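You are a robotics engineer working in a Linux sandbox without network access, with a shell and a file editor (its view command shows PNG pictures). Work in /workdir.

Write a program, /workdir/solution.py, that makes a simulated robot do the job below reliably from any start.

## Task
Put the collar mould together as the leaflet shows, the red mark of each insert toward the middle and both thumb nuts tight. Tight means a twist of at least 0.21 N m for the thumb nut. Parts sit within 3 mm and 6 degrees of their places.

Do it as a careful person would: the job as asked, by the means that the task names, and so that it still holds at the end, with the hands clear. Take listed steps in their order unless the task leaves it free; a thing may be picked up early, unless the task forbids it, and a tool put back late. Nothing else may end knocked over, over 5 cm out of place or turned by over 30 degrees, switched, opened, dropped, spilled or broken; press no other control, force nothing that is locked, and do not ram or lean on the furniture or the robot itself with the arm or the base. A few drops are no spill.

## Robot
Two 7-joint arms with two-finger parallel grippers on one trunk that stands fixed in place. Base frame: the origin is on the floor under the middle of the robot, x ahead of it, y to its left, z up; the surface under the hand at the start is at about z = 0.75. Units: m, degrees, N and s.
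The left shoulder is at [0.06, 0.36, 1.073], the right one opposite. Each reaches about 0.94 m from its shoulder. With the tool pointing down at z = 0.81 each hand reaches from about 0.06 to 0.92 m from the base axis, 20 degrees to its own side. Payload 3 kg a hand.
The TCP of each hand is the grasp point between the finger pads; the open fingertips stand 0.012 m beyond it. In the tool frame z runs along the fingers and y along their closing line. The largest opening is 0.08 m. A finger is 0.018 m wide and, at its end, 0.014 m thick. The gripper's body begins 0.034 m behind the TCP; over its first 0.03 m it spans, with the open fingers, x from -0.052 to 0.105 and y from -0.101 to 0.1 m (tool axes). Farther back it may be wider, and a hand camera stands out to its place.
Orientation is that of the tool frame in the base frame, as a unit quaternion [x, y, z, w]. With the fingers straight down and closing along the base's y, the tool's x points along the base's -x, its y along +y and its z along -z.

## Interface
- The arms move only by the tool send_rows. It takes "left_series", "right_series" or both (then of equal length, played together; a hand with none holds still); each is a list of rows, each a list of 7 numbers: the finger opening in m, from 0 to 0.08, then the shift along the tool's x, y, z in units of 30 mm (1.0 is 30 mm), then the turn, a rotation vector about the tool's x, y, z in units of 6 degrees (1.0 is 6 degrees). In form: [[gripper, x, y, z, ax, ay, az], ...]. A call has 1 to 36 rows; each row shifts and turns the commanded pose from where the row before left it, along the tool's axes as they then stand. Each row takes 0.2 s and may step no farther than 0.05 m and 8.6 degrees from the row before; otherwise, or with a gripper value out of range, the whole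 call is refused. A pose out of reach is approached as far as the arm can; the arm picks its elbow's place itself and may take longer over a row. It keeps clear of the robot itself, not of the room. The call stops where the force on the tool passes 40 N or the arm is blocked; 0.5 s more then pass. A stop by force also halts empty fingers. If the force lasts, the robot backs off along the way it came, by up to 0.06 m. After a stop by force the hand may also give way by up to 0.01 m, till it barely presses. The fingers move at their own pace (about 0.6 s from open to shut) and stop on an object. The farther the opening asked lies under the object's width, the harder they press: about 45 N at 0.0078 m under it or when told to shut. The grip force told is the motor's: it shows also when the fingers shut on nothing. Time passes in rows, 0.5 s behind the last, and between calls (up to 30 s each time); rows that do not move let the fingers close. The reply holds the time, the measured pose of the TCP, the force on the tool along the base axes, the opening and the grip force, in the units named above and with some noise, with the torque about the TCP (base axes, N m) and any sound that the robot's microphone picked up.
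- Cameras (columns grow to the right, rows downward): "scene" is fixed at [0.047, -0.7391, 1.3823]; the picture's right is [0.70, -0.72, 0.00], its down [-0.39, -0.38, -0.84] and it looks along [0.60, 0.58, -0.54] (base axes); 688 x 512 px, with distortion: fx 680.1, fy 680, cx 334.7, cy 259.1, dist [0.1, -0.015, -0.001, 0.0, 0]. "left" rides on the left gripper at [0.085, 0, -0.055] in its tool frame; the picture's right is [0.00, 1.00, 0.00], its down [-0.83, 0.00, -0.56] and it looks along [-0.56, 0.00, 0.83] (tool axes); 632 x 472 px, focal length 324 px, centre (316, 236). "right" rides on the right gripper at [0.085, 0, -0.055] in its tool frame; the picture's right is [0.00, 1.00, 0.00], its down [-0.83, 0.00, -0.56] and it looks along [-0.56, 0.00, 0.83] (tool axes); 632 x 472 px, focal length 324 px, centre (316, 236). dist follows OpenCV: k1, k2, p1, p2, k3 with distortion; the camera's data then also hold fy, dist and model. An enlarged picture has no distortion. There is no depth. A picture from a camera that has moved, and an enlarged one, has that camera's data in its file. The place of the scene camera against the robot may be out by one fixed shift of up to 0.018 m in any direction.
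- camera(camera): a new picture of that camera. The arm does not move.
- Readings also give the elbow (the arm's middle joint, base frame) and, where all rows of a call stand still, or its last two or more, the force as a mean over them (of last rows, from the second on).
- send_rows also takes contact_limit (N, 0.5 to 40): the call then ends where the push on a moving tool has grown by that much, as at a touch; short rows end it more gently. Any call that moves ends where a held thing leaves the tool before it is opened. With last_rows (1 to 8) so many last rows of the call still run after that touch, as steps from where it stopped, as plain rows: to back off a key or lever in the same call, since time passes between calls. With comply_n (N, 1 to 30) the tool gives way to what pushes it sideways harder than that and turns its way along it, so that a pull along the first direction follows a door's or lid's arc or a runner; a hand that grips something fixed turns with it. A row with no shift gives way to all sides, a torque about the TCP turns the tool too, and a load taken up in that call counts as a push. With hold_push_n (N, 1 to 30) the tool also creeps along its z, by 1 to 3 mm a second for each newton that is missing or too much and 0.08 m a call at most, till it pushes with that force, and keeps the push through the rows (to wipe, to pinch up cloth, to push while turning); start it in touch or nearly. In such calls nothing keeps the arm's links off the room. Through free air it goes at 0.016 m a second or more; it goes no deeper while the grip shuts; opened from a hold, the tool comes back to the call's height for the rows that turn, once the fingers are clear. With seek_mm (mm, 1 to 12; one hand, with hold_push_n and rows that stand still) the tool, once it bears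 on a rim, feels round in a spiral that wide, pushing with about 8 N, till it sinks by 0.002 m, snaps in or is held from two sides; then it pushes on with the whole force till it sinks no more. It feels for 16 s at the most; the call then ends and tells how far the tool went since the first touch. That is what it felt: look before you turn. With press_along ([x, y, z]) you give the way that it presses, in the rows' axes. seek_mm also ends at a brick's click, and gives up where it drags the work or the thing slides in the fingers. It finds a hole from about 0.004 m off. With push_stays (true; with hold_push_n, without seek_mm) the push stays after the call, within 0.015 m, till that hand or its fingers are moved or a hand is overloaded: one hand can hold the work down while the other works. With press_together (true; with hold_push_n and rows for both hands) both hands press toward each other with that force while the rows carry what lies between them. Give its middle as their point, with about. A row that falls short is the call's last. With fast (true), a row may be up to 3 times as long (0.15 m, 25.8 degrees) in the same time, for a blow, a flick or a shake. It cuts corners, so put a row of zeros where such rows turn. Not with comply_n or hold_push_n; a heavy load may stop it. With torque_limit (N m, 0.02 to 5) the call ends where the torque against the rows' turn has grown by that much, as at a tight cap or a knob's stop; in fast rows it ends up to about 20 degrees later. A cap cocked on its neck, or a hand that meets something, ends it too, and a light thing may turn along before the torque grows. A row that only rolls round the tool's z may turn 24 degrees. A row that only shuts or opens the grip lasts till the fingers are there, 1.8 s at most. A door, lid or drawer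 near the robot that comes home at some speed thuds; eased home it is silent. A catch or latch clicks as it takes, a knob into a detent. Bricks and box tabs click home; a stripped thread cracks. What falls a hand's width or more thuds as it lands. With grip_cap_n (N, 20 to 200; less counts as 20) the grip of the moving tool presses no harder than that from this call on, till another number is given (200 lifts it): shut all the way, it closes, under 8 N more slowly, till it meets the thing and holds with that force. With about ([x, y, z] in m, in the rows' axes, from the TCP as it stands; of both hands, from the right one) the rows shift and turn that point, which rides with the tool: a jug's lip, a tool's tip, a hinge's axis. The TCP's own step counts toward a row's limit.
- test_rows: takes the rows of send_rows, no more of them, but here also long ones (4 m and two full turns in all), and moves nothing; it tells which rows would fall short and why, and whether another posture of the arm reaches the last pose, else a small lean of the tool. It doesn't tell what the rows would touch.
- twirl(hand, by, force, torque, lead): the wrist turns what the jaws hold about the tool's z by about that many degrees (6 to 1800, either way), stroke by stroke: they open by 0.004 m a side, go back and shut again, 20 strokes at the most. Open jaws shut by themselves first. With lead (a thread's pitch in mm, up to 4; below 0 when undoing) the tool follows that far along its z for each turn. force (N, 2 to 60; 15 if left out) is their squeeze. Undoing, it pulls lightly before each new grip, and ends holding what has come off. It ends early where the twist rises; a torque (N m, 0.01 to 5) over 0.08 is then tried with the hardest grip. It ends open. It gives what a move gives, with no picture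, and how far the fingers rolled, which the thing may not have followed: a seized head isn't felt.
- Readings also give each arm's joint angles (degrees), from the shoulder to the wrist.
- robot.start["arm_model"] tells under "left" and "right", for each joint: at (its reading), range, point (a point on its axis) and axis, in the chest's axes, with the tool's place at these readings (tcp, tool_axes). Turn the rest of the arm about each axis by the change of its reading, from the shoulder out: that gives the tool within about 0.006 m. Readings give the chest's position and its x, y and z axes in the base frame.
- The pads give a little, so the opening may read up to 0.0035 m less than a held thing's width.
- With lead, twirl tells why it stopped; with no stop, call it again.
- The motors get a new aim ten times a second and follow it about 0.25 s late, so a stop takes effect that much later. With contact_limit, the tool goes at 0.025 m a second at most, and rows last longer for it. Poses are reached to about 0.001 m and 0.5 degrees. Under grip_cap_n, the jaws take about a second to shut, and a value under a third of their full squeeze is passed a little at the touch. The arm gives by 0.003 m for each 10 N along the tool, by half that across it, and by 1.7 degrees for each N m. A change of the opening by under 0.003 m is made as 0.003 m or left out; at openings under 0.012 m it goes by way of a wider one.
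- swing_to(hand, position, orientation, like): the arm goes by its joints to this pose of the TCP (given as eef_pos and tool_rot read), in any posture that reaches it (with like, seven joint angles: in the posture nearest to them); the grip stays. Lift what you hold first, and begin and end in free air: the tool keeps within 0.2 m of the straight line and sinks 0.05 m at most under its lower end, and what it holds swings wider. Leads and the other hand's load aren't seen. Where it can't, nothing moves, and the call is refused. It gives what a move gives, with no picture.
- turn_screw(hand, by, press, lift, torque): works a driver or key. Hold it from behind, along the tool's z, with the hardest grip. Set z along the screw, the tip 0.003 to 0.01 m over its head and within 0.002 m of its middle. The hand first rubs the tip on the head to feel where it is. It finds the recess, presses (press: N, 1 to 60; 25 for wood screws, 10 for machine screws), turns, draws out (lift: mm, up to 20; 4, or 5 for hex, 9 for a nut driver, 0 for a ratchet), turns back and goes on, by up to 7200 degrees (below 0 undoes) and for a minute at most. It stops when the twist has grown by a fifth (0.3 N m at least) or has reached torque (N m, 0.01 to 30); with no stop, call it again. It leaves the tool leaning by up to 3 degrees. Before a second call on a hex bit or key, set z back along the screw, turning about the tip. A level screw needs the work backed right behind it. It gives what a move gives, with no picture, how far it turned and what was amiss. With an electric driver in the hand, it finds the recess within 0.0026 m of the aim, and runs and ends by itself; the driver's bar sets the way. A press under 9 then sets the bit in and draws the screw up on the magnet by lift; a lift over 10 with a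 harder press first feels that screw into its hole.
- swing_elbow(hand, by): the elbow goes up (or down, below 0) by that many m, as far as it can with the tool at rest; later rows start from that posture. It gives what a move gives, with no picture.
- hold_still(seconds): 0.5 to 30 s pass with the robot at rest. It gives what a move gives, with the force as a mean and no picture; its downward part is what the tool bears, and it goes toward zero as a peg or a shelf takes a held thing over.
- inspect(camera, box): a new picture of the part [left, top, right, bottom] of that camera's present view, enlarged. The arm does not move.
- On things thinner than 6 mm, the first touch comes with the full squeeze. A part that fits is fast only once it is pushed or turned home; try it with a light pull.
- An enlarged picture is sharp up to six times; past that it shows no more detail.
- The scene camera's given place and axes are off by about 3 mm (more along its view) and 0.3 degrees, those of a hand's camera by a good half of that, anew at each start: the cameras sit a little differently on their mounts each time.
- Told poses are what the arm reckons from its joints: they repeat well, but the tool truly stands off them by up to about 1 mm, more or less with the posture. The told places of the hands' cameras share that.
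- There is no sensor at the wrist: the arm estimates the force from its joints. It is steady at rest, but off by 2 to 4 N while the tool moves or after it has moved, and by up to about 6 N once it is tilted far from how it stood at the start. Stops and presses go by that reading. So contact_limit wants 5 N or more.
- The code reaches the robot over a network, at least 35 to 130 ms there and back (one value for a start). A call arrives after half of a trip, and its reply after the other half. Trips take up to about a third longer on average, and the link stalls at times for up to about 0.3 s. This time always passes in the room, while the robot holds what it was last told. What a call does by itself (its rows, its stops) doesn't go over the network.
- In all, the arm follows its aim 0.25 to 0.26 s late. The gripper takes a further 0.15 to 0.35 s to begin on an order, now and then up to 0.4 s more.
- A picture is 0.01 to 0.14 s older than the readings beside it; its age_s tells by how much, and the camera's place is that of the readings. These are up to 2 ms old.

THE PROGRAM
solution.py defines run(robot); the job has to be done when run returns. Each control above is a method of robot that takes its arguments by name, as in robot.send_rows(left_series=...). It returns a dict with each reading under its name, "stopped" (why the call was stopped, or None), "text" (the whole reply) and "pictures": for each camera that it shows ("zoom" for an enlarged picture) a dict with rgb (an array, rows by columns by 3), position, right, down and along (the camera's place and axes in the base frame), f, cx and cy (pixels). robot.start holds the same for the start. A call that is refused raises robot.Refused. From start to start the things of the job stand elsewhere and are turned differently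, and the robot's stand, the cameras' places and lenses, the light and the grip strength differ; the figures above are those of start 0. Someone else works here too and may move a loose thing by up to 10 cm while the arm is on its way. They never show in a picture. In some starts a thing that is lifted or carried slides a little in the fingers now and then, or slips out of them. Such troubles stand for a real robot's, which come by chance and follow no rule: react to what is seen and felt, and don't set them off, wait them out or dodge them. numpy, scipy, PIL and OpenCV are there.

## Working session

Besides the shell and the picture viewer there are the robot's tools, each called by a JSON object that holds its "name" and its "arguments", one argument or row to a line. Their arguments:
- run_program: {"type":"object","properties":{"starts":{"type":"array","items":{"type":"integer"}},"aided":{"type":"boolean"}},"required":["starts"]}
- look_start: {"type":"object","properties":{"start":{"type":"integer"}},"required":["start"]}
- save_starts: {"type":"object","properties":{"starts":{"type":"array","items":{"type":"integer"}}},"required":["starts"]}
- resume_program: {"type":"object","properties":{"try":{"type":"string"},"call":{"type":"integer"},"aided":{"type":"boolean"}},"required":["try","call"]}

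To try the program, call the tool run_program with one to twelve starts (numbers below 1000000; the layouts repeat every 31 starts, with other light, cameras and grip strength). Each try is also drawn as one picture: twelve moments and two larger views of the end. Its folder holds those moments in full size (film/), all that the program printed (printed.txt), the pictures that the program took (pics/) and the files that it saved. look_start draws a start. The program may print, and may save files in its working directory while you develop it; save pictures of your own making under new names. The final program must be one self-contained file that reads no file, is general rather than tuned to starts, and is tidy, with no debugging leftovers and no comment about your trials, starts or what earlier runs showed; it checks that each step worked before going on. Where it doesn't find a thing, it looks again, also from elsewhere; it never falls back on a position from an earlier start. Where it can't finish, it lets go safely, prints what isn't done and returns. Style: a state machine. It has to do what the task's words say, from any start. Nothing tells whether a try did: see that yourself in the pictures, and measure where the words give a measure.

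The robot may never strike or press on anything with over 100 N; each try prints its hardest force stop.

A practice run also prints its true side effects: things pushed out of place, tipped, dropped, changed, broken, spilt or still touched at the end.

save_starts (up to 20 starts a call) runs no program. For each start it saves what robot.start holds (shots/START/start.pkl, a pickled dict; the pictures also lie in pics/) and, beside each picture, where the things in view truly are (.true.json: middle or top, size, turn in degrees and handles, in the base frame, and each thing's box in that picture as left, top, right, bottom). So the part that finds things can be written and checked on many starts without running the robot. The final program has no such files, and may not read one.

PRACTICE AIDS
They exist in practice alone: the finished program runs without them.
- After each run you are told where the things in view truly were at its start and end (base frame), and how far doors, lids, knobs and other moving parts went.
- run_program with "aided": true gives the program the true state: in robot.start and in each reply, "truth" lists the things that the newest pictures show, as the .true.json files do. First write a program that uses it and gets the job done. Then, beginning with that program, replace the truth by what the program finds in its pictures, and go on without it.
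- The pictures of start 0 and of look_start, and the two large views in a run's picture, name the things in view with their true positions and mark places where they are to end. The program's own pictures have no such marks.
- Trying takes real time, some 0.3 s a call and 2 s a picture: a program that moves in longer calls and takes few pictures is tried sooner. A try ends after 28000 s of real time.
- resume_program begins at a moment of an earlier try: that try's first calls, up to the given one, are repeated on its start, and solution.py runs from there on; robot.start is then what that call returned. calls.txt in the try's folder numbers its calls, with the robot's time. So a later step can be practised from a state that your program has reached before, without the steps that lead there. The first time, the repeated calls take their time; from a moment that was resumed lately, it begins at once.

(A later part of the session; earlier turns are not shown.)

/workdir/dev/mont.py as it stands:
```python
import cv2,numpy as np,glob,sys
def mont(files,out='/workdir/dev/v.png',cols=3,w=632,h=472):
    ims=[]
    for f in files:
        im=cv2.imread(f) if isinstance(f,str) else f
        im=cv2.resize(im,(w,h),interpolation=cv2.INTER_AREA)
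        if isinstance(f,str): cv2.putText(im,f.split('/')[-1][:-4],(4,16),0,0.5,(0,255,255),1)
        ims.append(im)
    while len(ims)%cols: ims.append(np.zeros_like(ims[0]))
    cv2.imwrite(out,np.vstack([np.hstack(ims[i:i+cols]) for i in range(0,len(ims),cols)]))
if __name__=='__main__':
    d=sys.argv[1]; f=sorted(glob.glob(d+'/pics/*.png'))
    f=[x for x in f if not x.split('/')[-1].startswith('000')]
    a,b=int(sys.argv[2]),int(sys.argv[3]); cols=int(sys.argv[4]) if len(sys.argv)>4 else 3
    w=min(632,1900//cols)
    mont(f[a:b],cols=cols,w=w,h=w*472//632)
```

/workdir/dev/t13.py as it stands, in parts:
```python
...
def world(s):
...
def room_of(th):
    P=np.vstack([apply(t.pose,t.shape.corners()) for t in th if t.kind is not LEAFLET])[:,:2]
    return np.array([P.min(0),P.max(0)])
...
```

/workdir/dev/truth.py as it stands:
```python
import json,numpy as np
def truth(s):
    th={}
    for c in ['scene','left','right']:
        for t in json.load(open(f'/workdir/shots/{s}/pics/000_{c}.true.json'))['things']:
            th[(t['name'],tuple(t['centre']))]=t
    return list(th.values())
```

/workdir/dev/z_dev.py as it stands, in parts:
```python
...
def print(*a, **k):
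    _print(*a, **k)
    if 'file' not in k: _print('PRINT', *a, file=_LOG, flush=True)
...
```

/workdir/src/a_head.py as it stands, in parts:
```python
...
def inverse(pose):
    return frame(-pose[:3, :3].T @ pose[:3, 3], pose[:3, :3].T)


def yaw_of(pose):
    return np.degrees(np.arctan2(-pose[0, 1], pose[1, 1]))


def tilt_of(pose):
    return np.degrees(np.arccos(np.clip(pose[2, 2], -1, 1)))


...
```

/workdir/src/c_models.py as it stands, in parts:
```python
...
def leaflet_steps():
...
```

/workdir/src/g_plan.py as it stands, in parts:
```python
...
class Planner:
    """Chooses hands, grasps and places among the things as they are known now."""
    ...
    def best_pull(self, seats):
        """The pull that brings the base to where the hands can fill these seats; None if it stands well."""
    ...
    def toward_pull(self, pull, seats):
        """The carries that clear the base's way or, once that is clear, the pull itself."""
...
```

```bash
cd /workdir && cat src/e_search.py; cat dev/st.py dev/ed.py
```

```text
# ---------------------------------------------------------------- finding things

def cells_between(low, high, size):
    xs, ys = (np.arange(a, b, size) for a, b in zip(low, high))
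    return np.stack(np.meshgrid(xs, ys, [0.0], indexing="ij"), -1)[:, :, 0]


CELL = 2.5
CORNER = np.array([150.0, -700.0])
CELLS = cells_between(CORNER, (1100, 700), CELL)
REACH = 950.0           # x beyond which no hand gets hold of anything


class Search:
    """Looks for things, cell by cell, in pictures taken from high above the table."""

    def __init__(self, views, cells=CELLS):
        self.views, self.cells = views, cells
        self.cell = span(cells[0, 0], cells[0, 1])
        self.free = [~view.mask(view.cover, grown=5) for view in views]
        self.things = []
        self.bounds = np.array([cells[0, 0], cells[-1, -1]])

    def keep_to_table(self):
        """Narrows the search to the top of the table on which the things found so far stand."""
        layers = [sample(np.dstack([view.tints["table"] & free, free]).astype(np.float32), view.project(self.cells))
                  for view, free in zip(self.views, self.free)]
        plain, seen = np.moveaxis(sum(layers), 2, 0)
        taken = Relief(self.things).height(self.cells, 8) > 0
        top = cv2.erode(((plain > 0.75 * np.maximum(seen, 0.5)) | taken).astype(np.uint8), np.ones((9, 9)))
        patches = cv2.connectedComponents(top)[1]
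        cells = self.cells[patches == patches[taken].max()]
        self.bounds = np.array([cells.min(0) - 12, cells.max(0) + 12])

    def peaks(self, values, count, apart):
        """The highest cells of a map, with their values."""
        values = values * ((self.cells >= self.bounds[0]) & (self.cells <= self.bounds[1])).all(2)
        for _ in range(count):
            cell = np.unravel_index(values.argmax(), values.shape)
            yield cell, values[cell]
            values[np.linalg.norm(self.cells - self.cells[cell], axis=2) < max(20, apart)] = 0

    def note(self, thing):
        self.things.append(thing)
        for view, free in zip(self.views, self.free):
            covered = view.mask(thing.shape, thing.pose, grown=2)
            free &= ~(covered & ~view.tints["black"] if thing.kind is BLOCK else covered)

    def chart(self, kind, levels):
        """These levels from above: the direction of their edges in two layers, and the kind's tint in a third."""
        total, seen = 0.0, 0.0
        for (view, free), z in itertools.product(zip(self.views, self.free), levels):
            pixels = view.project(self.cells + UP * z)
            layers = sample(np.dstack([view.rgb, view.tints[kind.tint]]).astype(np.float32), pixels)
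            valid = sample(free.astype(np.float32), pixels) > 0.9
            tone = np.log(layers[..., :3] + 20)
            dx, dy = cv2.Sobel(tone, -1, 0, 1, scale=1 / 8), cv2.Sobel(tone, -1, 1, 0, scale=1 / 8)
            energy = (dx * dx + dy * dy).sum(2) + 0.04 ** 2
            edges = np.dstack([(dx * dx - dy * dy).sum(2), (2 * dx * dy).sum(2)]) / energy[..., None]
            edges *= cv2.erode(valid.astype(np.float32), np.ones((3, 3)))[..., None]
            total, seen = total + np.dstack([edges, (layers[..., 3] - 0.5) * valid]), seen + valid
        return (total / np.maximum(seen, len(levels))[..., None]).astype(np.float32)

    def likeness(self, kind):
        """For each cell, how well the kind's top face matches there, and at which yaw."""
        radius = np.linalg.norm(kind.face, axis=1).max()
        small = radius < 10
        half = int(radius / self.cell) + (6 if small else 2)
        levels = (5, 20, 36) if kind is GUIDE_PIN else (kind.top,)
        chart = np.pad(self.chart(kind, levels), ((half, half), (half, half), (0, 0)))
        on_top = np.abs(kind.shape.points[:, 2] - kind.top) < 0.5
        yaws = [0] if small or not kind.period else np.arange(0, kind.period, 500 / (half * self.cell))
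        maps = []
        for yaw in yaws:
            pattern = np.zeros((2 * half + 1, 2 * half + 1, 3), np.float32)
            face = np.zeros(pattern.shape[:2], np.uint8)
            outline = apply(at(yaw=yaw), lifted(kind.face, 0))[:, 1::-1] / self.cell + half
            cv2.fillConvexPoly(face, np.round(outline).astype(np.int32), 1)
            if small:
                around = 1 - cv2.dilate(face, np.ones((7, 7), np.uint8))
                pattern[..., 2] = face / face.sum() - around / around.sum()
            else:
                pattern[..., 2] = face / face.sum() * (0.1 if kind.tint == "steel" else 0.6)
                cells = np.round(apply(at(yaw=yaw), kind.shape.points[on_top]) / self.cell).astype(int) + half
                x, y, _ = apply(at(yaw=yaw), kind.shape.tangents[on_top]).T
                normals = np.column_stack([y * y - x * x, -2 * x * y, 0 * x])
                np.add.at(pattern, (cells[:, 0], cells[:, 1]), normals / len(x))
            maps.append(cv2.matchTemplate(chart, pattern, cv2.TM_CCORR))
        return np.max(maps, 0), np.array(yaws)[np.argmax(maps, 0)]

    def tinted(self, kind, pose):
        """The share of the top face that has the kind's tint."""
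        points = apply(pose, lifted(np.vstack([kind.face * share for share in (0.6, 0.75, 0.9)]), kind.top))
        hits = [sample(np.dstack([view.tints[kind.tint] & free, free]).astype(np.float32), view.project(points))
                for view, free in zip(self.views, self.free)]
        tinted, seen = np.vstack(hits).sum(0)
        return tinted / max(seen, len(points) / 2)

    def settle(self, kind, shape, guess):
        """Fits a shape near a guess. Returns the pose and the share of its edges found."""
        shape = among(shape, guess, self.things)
        view = max(self.views, key=lambda v: len(v.edges(shape, guess)[0]) / v.pixel_size(guess[:3, 3]))
        if kind is LEAFLET:
            guesses = [guess @ at(*PRINTED_BUSH, 0, yaw) @ at(*np.negative(PRINTED_BUSH)) for yaw in range(-24, 25, 3)]
            guess = max(guesses, key=lambda pose: view.edginess(*view.edges(shape, pose)[1:])[0].sum())
        pose = shifted_best([view], shape, turned(guess, small_turns(kind, 1)), grid(2 if kind is CORE_PIN else 5, 1))
        pose, share = fit(self.views, shape, pose, resting(kind), 3)
        pose = at(*pose[:2, 3], guess[2, 3], yaw_of(pose))
        return toward_mark(self.views, pose)[0] if kind is INSERT else pose, share

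    def free_holes(self):
        """The poses of core pins in those holes of the pin block in which no other thing stands."""
        poses = [block.pose @ at(side * x, 0, 4) for block in of_kind(self.things, BLOCK) for side in (-1, 1) for x in CORE_HOLES]
        return [pose for pose in poses if all(span(pose[:3, 3], thing.place) > 12 for thing in self.things)]

    def guesses(self, kind, count):
        """Likely poses for upright things of a kind. A core pin is too faint to stand out by itself."""
        if kind is CORE_PIN:
            return
        likeness, yaws = self.likeness(kind)
        offset = at(yaw=-90) @ at(*np.negative(PRINTED_BUSH)) if kind is LEAFLET else np.eye(4)
        for cell, value in self.peaks(likeness, count + (6 if kind is LEAFLET else 3), np.ptp(kind.face[:, 1])):
            if value > 0.3:
                yield at(*self.cells[cell], yaws[cell]) @ offset, value

    def leads(self, kind, floor, where):
        """Points among these cells at which a part may lie anyhow on that floor, each with its likeness."""
        level = floor + min(kind.width / 2, kind.top * 0.7)

        def matching(face, period):
            outline = replace(kind, shape=Shape().loop(face, level, 1), face=face, top=level, period=period)
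            return self.likeness(outline)[0]

        if kind in PINS:
            short, endless = (matching(rectangle(length, kind.width - 5), 180) for length in (38, 100))
            likeness = 1.5 * (short - endless)
        else:
            likeness = matching(kind.face, 180) if kind is PLATE else matching(ring(0.47 * kind.width), 0)
        peaks = self.peaks(likeness * where, 4, kind.width)
        return [(value, self.cells[cell] + UP * level) for cell, value in peaks if value > 0.15]

    def find(self, kind, count, shape, earlier=(), phantoms=()):
        """Finds up to that many upright things of a kind, trying their earlier poses too."""
        found = []
        for guess, likeness in [*self.guesses(kind, count), *((pose, 0.5) for pose in earlier)] if count else ():
            if kind is BASE and earlier and guess[:3, 0] @ earlier[0][:3, 0] < 0:
                guess = guess @ at(yaw=180)
            pose, share = self.settle(kind, shape, guess)
            if any(span(phantom.place, pose[:3, 3]) < 25 for phantom in of_kind(phantoms, kind)):
                continue
            if share > kind.doubt and (kind in (LEAFLET, CORE_PIN) or self.tinted(kind, pose) > 0.6):
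                found.append((share + likeness, Thing(kind, pose, shape)))
        for _, thing in sorted(found, key=lambda entry: -entry[0]):
            same = of_kind(self.things, kind)
            if len(same) < count and all(span(thing.place, other.place) > kind.width for other in same):
                self.note(thing)


def resting(kind):
    """How far a fit may shift and turn a thing that stands on the table."""
    return 2, 2, 0.6, 0.1, 0.1, 3 if kind.period else 0


def small_turns(kind, count):
    """Turns about the vertical that move a thing's rim by a few millimetres each."""
    step = 150 / np.linalg.norm(kind.face, axis=1).max()
    return [UP * step * k for k in range(-count, count + 1)] if kind.period and kind is not LEAFLET else [UP * 0]


def leads(search, things, kind):
    """Likely points for a part that no longer stands upright on the table, each with its likeness."""
    cells = cells_between(search.bounds[0, :2], np.minimum(search.bounds[1, :2], REACH), 1.25)
    heights = Relief(things).height(cells, 1)
    table, tops = Search(search.views, cells), Search(search.views, cells)
    for thing in things:
        table.note(thing)
    found = table.leads(kind, 0, True)
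    for floor in FLOORS[1:]:
        where = np.abs(heights - floor) < 1.5
        found += tops.leads(kind, floor, where) if where.any() else []
    return found


def locate(views, thing, others):
    """The pose of a thing that is about where it was, and the share of its edges found."""
    kind, shape = thing.kind, among(thing.shape, thing.pose, others)
    if not thing.toppled:
        pose = shifted_best(views[:1], shape, turned(thing.pose, small_turns(kind, 2)), grid(7, 0.7))
        return fit(views, shape, pose, resting(kind) if tilt_of(thing.pose) < 1 else (2, 2, 1, 1, 1, 3), 2)
    poses = turned(thing.pose, np.arange(-6, 7, 1.5)[:, None] * UP, kind.middle)
    pose = shifted_best(views[-1:], shape, poses, grid(6, 0.3), sharp=kind in PINS)
    return fit(views, shape, pose, (1, 1, 0.5, 1, 1, 2), 0.8 if kind in PINS else 1.5)


def attitudes(kind, leaning):
    """Groups of rotations in which a part can rest on a flat floor or, if leaning, against something."""
    if kind is PLATE:
        slopes = itertools.product((0, 8, -8, 16, -16), (0, 15, -15, 30, -30, 45, -45)) if leaning else [(0, 0)]
        return [[turn(UP * yaw) @ turn([0, pitch, 0]) @ turn([roll, 0, 0]) for yaw in np.arange(0, 180, 2.5)]
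                for pitch, roll in slopes]
    groups = []
    for tilt in range(0, kind.tilts[-1] + 1, 15) if leaning else kind.tilts:
        count = max(1, round(np.sin(np.radians(tilt)) * (48 if kind in PINS else 30)))
        groups.append([turn(UP * 360 * step / count) @ turn([0, tilt, 0]) @ turn(UP * spin)
                       for step in range(count) for spin in range(0, kind.period or 1, 10)])
    return groups


def rough_poses(view, kind, point, floors, radius):
    """The poses near a point at which a part's edges and tint meet a picture best, by attitude and by floor."""
    reach, pad, options = int(radius / view.pixel_size(point) / 2), 200, []
    layers = np.array([*view.edge_layers(12), view.tints[kind.tint]], np.float32)[:, ::2, ::2]
    windows = np.lib.stride_tricks.sliding_window_view(np.pad(layers, ((0, 0), (pad, pad), (pad, pad))),
                                                       (2 * reach + 1,) * 2, (1, 2))
    middle = view.project(point)
    for group in attitudes(kind, floors[-1] > 0):
        best = {}
        for rotation in group:
            pose = frame(point - rotation @ kind.middle, rotation)
            _, pixels, normals = view.edges(kind.shape, pose, covered=False)
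            every = len(pixels) // 70 + 1
            layer = np.round(np.arctan2(normals[::every, 1], normals[::every, 0]) * 12 / np.pi).astype(int) % 12
            offsets = np.vstack([pixels[::every] - middle, 0.8 * (pixels[::2 * every] - middle)])
            layer = np.append(layer, np.full(len(offsets) - len(layer), 12))
            for floor in floors if len(layer) > 20 else ():
                level = floor + apply(grounded(kind, rotation), kind.middle)[2]
                scale = (view.eye[2] - point[2]) / (view.eye[2] - level)
                u, v = np.clip(np.round((middle + scale * offsets) / 2).astype(int) + pad - reach,
                               0, np.array(windows.shape[2:0:-1]) - 1).T
                merits = windows[layer, v, u].mean(0)
                if merits.max() > best.get(floor, [0])[0]:
                    shift = 2 * (np.array(np.unravel_index(merits.argmax(), merits.shape))[::-1] - reach)
                    place = view.on_level(middle + shift, level)
                    best[floor] = merits.max(), frame(place - rotation @ kind.middle, rotation)
        options += best.values()
    return [pose for _, pose in sorted(options, key=lambda option: -option[0])[:20]]


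def rough_pin_poses(views, kind, point, floors, radius):
    """The poses near a point at which a pin meets, in every picture, a bar of its length that is shaded lengthwise."""
    levels = np.arange(floors[0] + kind.width / 2, floors[-1] + 22, 2.5)
    places = ((point * [1, 1, 0] + grid(radius, 1.5))[:, None] + UP * levels[:, None]).reshape(-1, 3)
    rotations = sum(attitudes(kind, floors[-1] > 0), [])
    merits = np.full((len(rotations), len(places)), np.inf, np.float32)
    for view in views:
        width, pixels = int(0.8 * kind.width / view.pixel_size(point)), view.project(places)
        layers = [cv2.blur(layer + view.tints[kind.tint] / 2, (width, width)) for layer in view.edge_layers(24)]
        for row, rotation in zip(merits, rotations):
            du, dv = view.project(point + rotation[:, 2]) - view.project(point)
            layer = layers[round(np.arctan2(du, -dv) * 24 / np.pi) % 24]
            bar = sum(weight * cv2.warpAffine(layer, np.float32([[1, 0, way * du], [0, 1, way * dv]]), layer.shape[::-1])
                      for way, weight in zip((-26, -15, -5, 5, 15, 26), (-1, 1, 1, 1, 1, -1)))
            np.minimum(row, sample(bar.astype(np.float32), pixels), out=row)
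    for row, rotation in zip(merits, rotations):
        lowest = apply(grounded(kind, rotation), kind.middle)[2]
        row[(places[:, 2] < floors[0] + lowest - 2) | (places[:, 2] > floors[-1] + lowest + 3)] = 0
    for _ in range(16):
        row, column = np.unravel_index(merits.argmax(), merits.shape)
        yield frame(places[column] - rotations[row] @ kind.middle, rotations[row])
        alike = np.abs(np.array(rotations)[:, :, 2] @ rotations[row][:, 2]) > 0.98
        merits[np.ix_(alike, np.linalg.norm(places - places[column], axis=1) < 7)] = 0


def fitted_poses(views, kind, point, others):
    """Poses in which a part may lie near a point."""
    radius, reach = (60, 16) if kind is PLATE else (29, 3)
    heights = np.minimum(Relief(others).height(point + grid(radius + 10, CELL), 0), FLOORS[-1])
    floors = [floor for floor in PERCHES if heights.min() - 15 < floor <= heights.max() + reach * heights.any()]
    slack = 4 * (floors[-1] > 0)
    leeway = (2, 2, 0.6 + slack / 3, 2 + slack, 2 + slack, 6)
    if kind in PINS:
        for pose in rough_pin_poses(views[::3], kind, point, floors, radius):
            shape, across = among(kind.shape, pose, others), pose[:3, :3].T
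            poses = turned(pose, grid(5, 5) @ across, kind.middle)
            pose = shifted_best(views[1:3], shape, poses, grid(3.6, 0.6) @ across, sharp=True)
            pose = fit(views, shape, pose, leeway, 1.2)[0]
            pose = shifted_best(views[1:3], shape, [pose], np.arange(-9, 9.1, 0.5)[:, None] * pose[:3, 2])
            yield fit(views, among(kind.shape, pose, others), pose, leeway, 1.5)[0]
        return
    for pose in rough_poses(views[0], kind, point, floors, radius):
        shape, sight = among(kind.shape, pose, others), unit(apply(pose, kind.middle) - views[0].eye)
        pose = shifted_best(views[-1:], shape, [pose], np.arange(-slack, slack + 1)[:, None] * sight)
        yield fit(views, shape, fit(views, shape, pose, leeway, 3)[0], leeway, 2)[0]


def locate_part(views, kind, point, others):
    """The pose of a part that lies anyhow near a point; None if there is none.

    The views are a whole and an enlarged one from one place, then an enlarged and a whole one from another.
    """
    relief, best, best_merit = Relief(others), None, 0.0
    for pose in fitted_poses(views, kind, point, others):
        middle, foot = apply(pose, kind.middle), apply(pose, kind.shape.corners())[:, 2].min()
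        borne = -4 < foot < relief.height(apply(pose, kind.shape.points), 1).max() + 4
        shares = [agreement(view, among(kind.shape, pose, others), pose) for view in views]
        share = min(np.mean(shares[:2]), np.mean(shares[-2:]))
        if share < {CORE_PIN: 0.42, GUIDE_PIN: 0.48, PLATE: 0.5}.get(kind, 0.58) or not borne or middle[2] < relief.height(middle, 0) - 8:
            continue
        if kind is CORE_PIN and share < 0.6 and min(gleam(view, pose) for view in views[1:3]) < 0.15:
            continue
        overlap = np.mean([tint_overlap(view, kind, pose, others) for view in views[::3]])
        merit = share + overlap / 2 + 0.04 * (settled(kind, pose) is not pose)
        if overlap > 0.5 and merit > best_merit:
            best, best_merit = pose, merit
    return best


def gleam(view, pose):
    """By how much a core pin at this pose is brighter along its back than along its sides, as polished steel is."""
    middle, axis = apply(pose, CORE_PIN.middle), pose[:3, 2]
    across = np.linspace(-3.8, 3.8, 13)[:, None] * unit(np.cross(axis, middle - view.eye))
    points = middle + np.linspace(-15, 15, 16)[:, None, None] * axis + across
    tones = np.log(sample(view.rgb, view.project(points)).mean(-1) + 10)
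    return np.percentile(tones - np.linspace(tones[:, 0], tones[:, -1], 13).T, 30, axis=0).max()


def tint_overlap(view, kind, pose, others):
    """How well a part at this pose covers the pixels around it that have its tint and belong to nothing else."""
    tinted, own = view.tints[kind.tint], view.mask(kind.shape, pose)
    known = np.any([view.mask(other.shape, other.pose, 1) for other in others], 0)
    stray = tinted & ~known & view.mask(kind.shape, pose, 14) & (kind.tint != "steel")
    return (own & tinted).sum() / max(1, (own | stray).sum())


def locate_held(views, kind, hold):
    """The pose, in the tool's frame, of a thing between the fingers, or None if it cannot be made out."""
    tool = views[0].tool
    axes, leeway = tool[:3, :3], np.array([2, 0.4, 1, 0.7, 3, 1.0 if kind.period else 0])
    best, best_share = fit(views, kind.shape, tool @ hold, leeway, 3, axes)
    if best_share < 0.7:
        shifts = grid(16, 1)[:, [0, 2, 1]] @ axes.T
        turns = [axes[:, 1] * angle for angle in range(-30, 31, 2 if kind is PLATE else 5)]
        turns += small_turns(kind, 4) if kind is INSERT else []
        pose = shifted_best(views[-1:], kind.shape, turned(tool @ hold, turns), shifts)
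        for _ in range(3):
            pose, share = fit(views, kind.shape, pose, leeway * (3, 1, 6, 1, 2, 3), 2, axes)
        if share > best_share + 0.06:
            best, best_share = pose, share
    return inverse(tool) @ best if best_share > 0.7 * kind.doubt + 0.05 else None
from dv import *
import re
NAMES={k.name[:4]:k for k in KINDS}
def state(run,line,filled,extra=()):
    L=open(f'/workdir/runs/{run}/log.txt').read().split('\n')
    def parse(l): return [Thing(NAMES[n],at(float(x),float(y),4*(n=='core'),float(w)),NAMES[n].shape) for n,x,y,w in re.findall(r'(\w\w\w.)\((-?\d+) (-?\d+) y(-?\d+)\)',l)]
    first=parse(next(l for l in L if l.startswith('  things'))); things=parse([l for l in L[:line] if l.startswith('  things')][-1])
    pts=np.vstack([apply(t.pose,rim_of(t.kind)) for t in first if t.kind is not LEAFLET]); room=np.array([pts.min(0),pts.max(0)])[:,:2]
    seats=leaflet_steps(); sh=Shape().add(BASE.shape,np.eye(4))
    for i in filled: seats[i].filled=True; sh.add(seats[i].kind.shape,seats[i].offset)
    things[0].shape=sh
    for k,x,y,b,t in extra: things.append(Thing(k,at(x,y,0,b)@at_rest(k,t),k.shape))
    return Planner(things,room),seats
CASES={'3':lambda:state('034_start3',307,range(5),[(GUIDE_PIN,744,-189,-54,90)]),
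 '20':lambda:state('034_start20',855,range(3),[(CORE_PIN,560,-166,-89,90)]),
 '28':lambda:state('034_start28',593,range(9))}
def draw(P,tools=(),c=None,r=260,k=1.2):
    c=P.base.place if c is None else c
    cells=cells_between(c[:2]-r,c[:2]+r,1/k); h=Relief(P.things).height(cells,0)
    im=cv2.applyColorMap(np.clip(h*2.5,0,255).astype(np.uint8),cv2.COLORMAP_VIRIDIS)
    for t,o in tools:
        for pts,col in zip(hand_outline(round(o)),((0,0,255),(255,255,255))):
            for p in apply(t,pts): cv2.circle(im,(int((p[1]-c[1]+r)*k),int((p[0]-c[0]+r)*k)),1,col,-1)
    return im[::-1,::-1]
if __name__=='__main__':
    ims=[]
    for n,f in CASES.items():
        P,seats=f(); seat=next(s for s in seats if not s.filled)
        legs=P.toward_seat(seat); sv=P.shoves(seat.kind); print(n,len(legs),len(sv),[(t.kind.name,t.place[:2]) for t in P.things if t.kind in(LEAFLET,seat.kind)])
        l=(legs+sv)[:1]
        for x in l: print(x.side,x.cost,x.grasp[:3,3],yaw_of(x.grasp),180-tilt_of(x.grasp),x.goal[:3,3]-x.start[:3,3],x.width)
        ims.append(draw(P,[(x.grasp,x.width and opening_for(seat.kind,x.width)) for x in l],of_kind(P.things,seat.kind)[0].middle,200))
    stack(ims,3)
def sub(f,a,b):
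    f={'a':'a_head','b':'b_shape','c':'c_models','d':'d_view','e':'e_search','f':'f_room','g':'g_plan','h':'h_hand','j':'j_job'}.get(f,f)
    f=f if '/' in f else f'/workdir/src/{f}.py'
    s=open(f).read(); assert s.count(a)==1,(f,s.count(a),a); open(f,'w').write(s.replace(a,b))
```

```bash
cd /workdir && head -c 500 runs/035_start5/printed.txt; echo; cat src/b_shape.py | sed -n 1,111p | grep -n "def \|class "; grep -n "def \|class " src/d_view.py
```

```text
test right hand would fall short: row 6, 7, 8, 9, 11 (row 6: joint 5, 6 at its end (1 is at the shoulder); short by 0.016 m and 5.0 degrees; another posture of the arm reaches the last pose)
13 {'stopped': None, 'text': "time: 784.8\nleft_eef_pos: [0.6009, 0.2892, 1.1316]\nleft_tool_rot: [0.003, 1.0, 0.003, 0.001]\nleft_ft_force: [1.2, 0.8, -1.2]\nleft_torque: [-0.13, 0.0, 0.13]\nleft_opening: 0.0602\nleft_grasp_force: 0.1\nleft_joint angles: [26.4, -2.7, -18.5, 112.5, -1.2, 70.0, 8.1]\nleft_elb
4:def ring(radius, x=0.0, sides=24):
9:def hexagon(across_flats, x=0.0):
13:def rectangle(length, width, corner=0.0):
21:def lifted(outline, z):
25:class Shape:
28:    def __init__(self):
35:    def _edges(self, points, tangents, sunken=False):
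41:    def line(self, a, b, step=2.0, sunken=False):
47:    def loop(self, outline, z, step=2.0, sunken=False):
53:    def circle(self, diameter, z, x=0.0, count=24, sunken=False):
58:    def solid(self, corners):
64:    def prism(self, outline, bottom, top):
67:    def stem(self, diameter, bottom, top, x=0.0):
71:    def add(self, other, pose, edges=True):
80:    def hides(self, points, eye, grown):
92:    def seen_from(self, eye):
110:    def corners(self):
4:def sample(image, pixels):
13:class View:
16:    def __init__(self, picture, tool, opening, mount=None):
31:    def remount(self, mount):
37:    def tints(self):
48:    def project(self, points):
53:    def on_level(self, pixels, z):
59:    def inside(self, pixels, margin=3):
62:    def pixel_size(self, point):
65:    def mask(self, shape, pose=np.eye(4), grown=0):
75:    def edges(self, shape, pose, covered=True):
87:    def edginess(self, pixels, normals):
96:    def edge_layers(self, count):
103:    def nearest_edges(self, pixels, normals, reach):
116:def fit(views, shape, pose, leeway, reach=2.0, axes=np.eye(3), covered=True):
146:def agreement(view, shape, pose):
154:def shifted_best(views, shape, poses, shifts, covered=True, sharp=False):
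173:def turned(pose, vectors, pivot=np.zeros(3)):
178:def grid(extent, step):
183:def find_mount(views):
202:def toward_mark(views, pose):
```

```bash
cd /workdir/dev && cat dv.py t36.py | cut -c1-220; grep -l best_pull *.py; ls ../shots | tr '\n' ' '
```

```text
import glob,pickle,json,sys,os
src=''.join(open(f).read() for f in sorted(glob.glob('/workdir/src/[a-z]_*.py')))
DBG=[]
exec(compile(src,'sol','exec'))
from mont import mont
def mkview(t,opening=80.,mount=None):
    return View(t[1],frame(t[2]*1000-TABLE_ORIGIN,t[3]),opening,mount)
def startview(s,side):
    r=pickle.load(open(f'/workdir/shots/{s}/start.pkl','rb'))
    return View(r['pictures'][side],frame(np.array(r[side+'_eef_pos'])*1000-TABLE_ORIGIN,Rotation.from_quat(r[side+'_tool_rot']).as_matrix()),r[side+'_opening']*1000)
def rect(v,pose,xr,yr,s=10,gain=1.5,g=5):
    xs=np.arange(xr[0],xr[1],1/s); ys=np.arange(yr[1],yr[0],-1/s)
    X=np.stack(np.broadcast_arrays(xs[None,:],ys[:,None],0.),-1)
    im=np.clip(sample(v.rgb,v.project(apply(pose,X)))*gain,0,255).astype(np.uint8)[:,:,::-1].copy()
    for x in np.arange(np.ceil(xr[0]/g)*g,xr[1],g):
        u=int(round((x-xr[0])*s))
        if x%max(2*g,10 if s<10 else 0)==0: cv2.putText(im,'%d'%x,(u-8,12),0,.4,(0,255,255))
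        for y in np.arange(np.ceil(yr[0]/g)*g,yr[1],g):
            w=int(round((yr[1]-y)*s)); cv2.circle(im,(u,w),1,(0,255,255),-1)
            if u<g*s and y%(2*g)==0: cv2.putText(im,'%d'%y,(2,w+4),0,.4,(0,255,255))
    return im
def overlay(v,items,k=1,gain=1.4,covered=True):
    im=cv2.resize(np.clip(v.rgb*gain,0,255).astype(np.uint8)[:,:,::-1],None,fx=k,fy=k,interpolation=cv2.INTER_CUBIC)
    for shape,pose in items:
        for u in v.edges(shape,pose,covered)[1]:
            cv2.circle(im,tuple(np.round(((u+.5)*k-.5)*16).astype(int)),14,(0,255,0),-1,cv2.LINE_AA,4)
    return im
def stack(ims,cols):
    h=max(i.shape[0] for i in ims); w=max(i.shape[1] for i in ims)
    ims=[np.pad(i,((0,h-i.shape[0]),(0,w-i.shape[1]),(0,0))) for i in ims]
    while len(ims)%cols: ims.append(ims[0]*0)
    cv2.imwrite('/workdir/dev/v.png',np.vstack([np.hstack(ims[i:i+cols]) for i in range(0,len(ims),cols)]))
from scipy.optimize import least_squares
def refine(make,par,data,iters=4,window=.9,fixed=(),sig=3.):
    """data: list of (views,pose,leeway,axes,covered,args); jointly adjusts the shape's numbers and the poses"""
    par=dict(par); keys=[k for k in par if k not in fixed]; poses=[d[1] for d in data]; p0=dict(par)
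    for it in range(iters):
        H=np.eye(len(keys))/sig**2; b=np.array([p0[k]-par[k] for k in keys])/sig**2; fr=[]
        for n,(views,start,lee,axes,cov,args) in enumerate(data):
            sh=make(par,*args); poses[n],q=fit(views,sh,poses[n],lee,1.2,axes,cov); pose=poses[n]; fr.append(q)
            alts=[make({**par,k:par[k]+.01},*args) for k in keys]
            Js=[];Ks=[];os_=[];ws=[]
            for v in views:
                eye=apply(inverse(pose),v.eye)
                def allpts(s):
                    t=Shape(); t.points,t.tangents,t.sunken,t.stems=s.points,s.tangents,s.sunken,s.stems; return t.seen_from(eye)
                P,T=allpts(sh); sunk=np.r_[sh.sunken,np.zeros(len(P)-len(sh.sunken),bool)]
                vis=sunk|~sh.hides(P,eye,-.4); W=apply(pose,P); px=v.project(W); vis&=v.inside(px)
                if cov: vis&=~v.cover.hides(W,v.eye,1.)
                if vis.sum()<6: continue
                W=W[vis]; px=px[vis]; nr=unit(v.project(W+.2*T[vis]@pose[:3,:3].T)-px)[:,::-1]*[-1,1]
                size=v.pixel_size(W.mean(0)); win=max(1.5,window/size); o,c=v.nearest_edges(px,nr,win)
                sl=np.stack([((v.project(W+.1*a)-px)*nr).sum(1)*10 for a in np.eye(3)],1)
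                Js.append(np.hstack([sl@axes,np.radians(np.cross(W-pose[:3,3],sl))@axes]))
                K=[]
                for a in alts:
                    Q=allpts(a)[0]
                    K.append(((v.project(apply(pose,Q[vis]))-px)*nr).sum(1)*100 if len(Q)==len(P) else np.zeros(len(px)))
                Ks.append(np.stack(K,1)); os_.append(o); ws.append(c/(1+(o/(.5*win))**2)**2/(4*max(1,.4/size)**2))
            if not Js: continue
            J=np.vstack(Js);K=np.vstack(Ks);o=np.concatenate(os_);w=np.concatenate(ws)
            lee=np.array(lee,float)+1e-6; A=J.T@(J*w[:,None])+np.diag(1/lee**2); B=J.T@(K*w[:,None])
            ch=np.r_[axes.T@(pose[:3,3]-start[:3,3]),axes.T@turn_vector(pose[:3,:3]@start[:3,:3].T)]
            H+=K.T@(K*w[:,None])-B.T@np.linalg.solve(A,B); b+=K.T@(w*o)-B.T@np.linalg.solve(A,J.T@(w*o)-ch/lee**2)
        d=np.linalg.solve(H,b)
        for k,x in zip(keys,d): par[k]+=float(np.clip(x,-.7,.7))
        print({k:round(x,2) for k,x in par.items()},'found %.2f min %.2f'%(np.mean(fr),np.min(fr)))
    return par,poses
np.set_printoptions(precision=2,suppress=True,linewidth=200)
def side_of(t): return t[1].get('camera') or None
def tpose(t):
    return at(t['centre'][0]*1000,t['centre'][1]*1000,round(t['foot_top_z'][0]*1000-750),t['yaw'])
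_M={}
def mount_of(s,side):
    if (s,side) not in _M: _M[s,side]=find_mount([startview(s,side)])
    return _M[s,side]
def best_side(t,s):
    """which hand took this stored picture"""
    v=mkview(t); return v
KIND={'mould base':'base','cavity insert':'insert','core pin':'core pin','guide pin':'guide pin','cover plate':'plate','sprue bush':'bush','thumb nut':'nut','pin block':'block','leaflet':'leaflet'}
def tp(t): return tpose(t)@at(0,-96,0) if t['name']=='leaflet' else tpose(t)
def load_surveys():
    out=[]
    for s,ms,T in pickle.load(open('/workdir/dev/sv.pkl','rb')):
        S=pickle.load(open(f'/workdir/runs/009_start{s}/sh.pkl','rb'))
        out.append((s,[mkview(t,80,m) for t,m in zip(S,ms)],T))
    return out
from t13 import *
def nm(l):
    t=l.goal@inverse(l.start)@l.grasp
    pit=lambda T: np.degrees(np.arcsin(-T[2,0]))
    return '%s c%.1f p%.0f>%.0f w%.0f %s'%(l.side[0].upper(),l.cost,pit(l.grasp),pit(t),l.width,'SEAT' if l.seat else 't%.0f'%tilt_of(l.goal))
rng=np.random.default_rng(int(sys.argv[1])); ok=n=0
for it in range(int(sys.argv[2])):
    s=int(rng.choice([0,2,3,4,5,7,12,14,15,18,20,23,25,26,27,28])); th=world(s); room=room_of(th); seats=leaflet_steps(); base=of_kind(th,BASE)[0]
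    k=int(rng.choice([1,2,3,3,4,5,5,7,8,9])); 
    for seat in seats[:k]:
        th.remove(of_kind(th,seat.kind)[0]); base.shape=Shape().add(base.shape,np.eye(4)).add(seat.kind.shape,seat.offset)
    seat=seats[k]; kind=seat.kind
    mine=of_kind(th,kind); thing=mine[0]
    for o in mine[1:]: th.remove(o)
    rel=Relief([t for t in th if t is not thing]); tilt=rng.choice(kind.tilts[1:])
    while 1:
        p=thing.place*[1,1,0]+np.r_[rng.normal(0,35,2),0]; f=float(rel.height(p,0)); pose=at(*p[:2],f,rng.uniform(0,360))@at_rest(kind,tilt)
        if round(f) in (0,17) and rel.lift(pose[None],kind.shape.corners(),0)[0]<.5: break
    thing.pose=pose; out=[]; t0=time.time(); P=Planner(th,room); n+=1
    for j in range(5):
        L=P.toward_seat(seat)
        if not L: out.append('FAIL'); break
        l=L[0]; out.append(nm(l))
        if l.seat: ok+=1; break
        t=tilt_of(l.goal); r=min(kind.tilts,key=lambda r:abs(r-t))
        thing.pose=at(*apply(l.goal,kind.middle)[:2],0,bearing(l.goal))@at_rest(kind,r)
    print('L%d'%s,kind.name[:6],tilt,'f%d'%f,'%.0fs'%(time.time()-t0),' | '.join(out),flush=True)
print(ok,n)
t13.py
0 1 10 11 12 13 14 15 16 17 18 19 2 20 21 22 23 24 25 26 27 28 29 3 30 4 5 6 7 8 9 
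```

```bash
cd /workdir/dev && cat t13.py | cut -c1-200 | head -50
cat > t52.py <<'EOF'
from t13 import *
for s in range(31):
    th=world(s); P=Planner(th,room_of(th)); seats=leaflet_steps(); t0=time.time(); pull=P.best_pull(seats)
    if pull is None: print(s,'-',end=' | '); continue
    L=P.toward_pull(pull,seats); l=L[0] if L else None
    print('\n',s,'h%.0f'%pull.handle,np.round(pull.way[-1][:2,3]-pull.way[0][:2,3]),l and '%s %s c%.1f y%.0f p%.0f'%(l.thing.kind.name,l.side,l.cost,yaw_of(inverse(l.start)@l.grasp),180-tilt_of(l.grasp)),'%.0fs'%(time.time()-t0),flush=True)
EOF
time python t52.py > t52_before.txt; cat t52_before.txt
```

```text
from dv import *
from truth import truth
import time,plot
TB=pickle.load(open('table.pkl','rb'))
SVT={s-31:T for s,m,T in pickle.load(open('sv.pkl','rb'))}
K={k.name:k for k in KINDS}
def world(s):
    T=SVT.get(s) if s in SVT and s not in (2,4) else truth(s); th=[Thing(K[t['name']],tp(t),K[t['name']].shape) for t in T if t['name'] in K]
    if not of_kind(th,BLOCK):
        a,b=sorted(of_kind(th,CORE_PIN),key=lambda t:-t.place[1]); d=unit(b.place-a.place)
        th.append(Thing(BLOCK,at(*(a.place+84.5*d)[:2],0,np.degrees(np.arctan2(d[1],d[0]))),BLOCK.shape))
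    if not of_kind(th,LEAFLET):
        b=of_kind(th,BASE)[0]; x=apply(b.pose,lifted(BASE.face,0))[:,0].max()+22
        x=max([x]+[t.place[0]+35 for t in th if abs(t.place[1]-b.place[1]+100)<225])
        th.append(Thing(LEAFLET,at(x,b.place[1]-100,0,-90),LEAFLET.shape))
    return th
def room_of(th):
    P=np.vstack([apply(t.pose,t.shape.corners()) for t in th if t.kind is not LEAFLET])[:,:2]
    return np.array([P.min(0),P.max(0)])
def sim(s,th=None):
    th=th or world(s); room=room_of(th); seats=leaflet_steps(); base=of_kind(th,BASE)[0]; out=[]; t0=time.time()
    P=Planner(th,room)
    def nm(l): return '%s%s:%.1f'%(l.side[0].upper(),'' if abs(l.grasp[2,2])>.99 else '~%d'%np.degrees(np.arccos(-l.grasp[2,2])).round(),l.cost)
    for rep in range(3):
        pull=P.best_pull(seats)
        if not pull: break
        goal=pull.way[-1]; out.append('%.0fs pull@%d %s %d'%(time.time()-t0,pull.handle,(goal[:2,3]-base.place[:2]).round(),round(wrap(yaw_of(goal)-yaw_of(base.pose)))))
        while np.abs(goal-base.pose).max()>.01:
            L=P.toward_pull(pull,seats)
            if not L: out.append('NOWAY'); break
            out.append('mv-'+L[0].thing.kind.name[:3]+' '+nm(L[0])); L[0].thing.pose=L[0].goal
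    out.append('studs %s'%[round(min(span(apply(base.pose,[x,0,0]),q) for q in SHOULDERS.values())) for x in (-STUD,STUD)])
    for seat in seats:
        for k in range(3):
            L=P.toward_seat(seat)
            if not L: out.append('FAIL '+seat.kind.name); break
            l=L[0]
            if l.cost>2.5: out.append(('' if l.seat else 'relay-')+seat.kind.name[:3]+' '+nm(l))
            if l.seat: th.remove(l.thing); base.shape=Shape().add(base.shape,np.eye(4)).add(seat.kind.shape,seat.offset); break
            l.thing.pose=l.goal
    print(s,'%.0fs'%(time.time()-t0),', '.join(out),flush=True)
if __name__=='__main__':
    for s in map(int,sys.argv[1:]) if sys.argv[1:] else range(31): sim(s)
0 - | 
 1 h-98 [-22. 122.] mould base left c0.2 y-0 p0 2s
2 - | 3 - | 4 - | 5 - | 
 6 h0 [-45. -15.] mould base left c0.4 y-0 p0 2s
7 - | 
 8 h-98 [-20.  97.] cavity insert left c4.2 y120 p0 7s

 9 h0 [-30.   0.] mould base left c0.0 y-0 p0 2s

 10 h98 [-72. -52.] mould base right c2.7 y90 p20 2s

 11 h0 [-90.   0.] mould base left c2.6 y90 p10 2s
12 - | 
 13 h0 [-30. -45.] mould base left c0.1 y-0 p0 2s
14 - | 15 - | 
 16 h-98 [-36. -40.] thumb nut right c4.2 y60 p0 10s
17 - | 18 - | 
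 19 h98 [-12. -42.] mould base left c0.1 y90 p0 2s
20 - | 
 21 h0 [ -60. -105.] cavity insert left c3.8 y120 p0 11s

 22 h98 [-51. -30.] mould base left c3.1 y90 p20 2s
23 - | 
 24 h-98 [ 1. 80.] mould base right c1.0 y180 p0 2s
25 - | 26 - | 27 - | 28 - | 
 29 h0 [-15. -30.] mould base left c0.0 y-90 p0 2s
30 - | 
real	1m28.862s
user	1m27.218s
sys	0m1.285s
```

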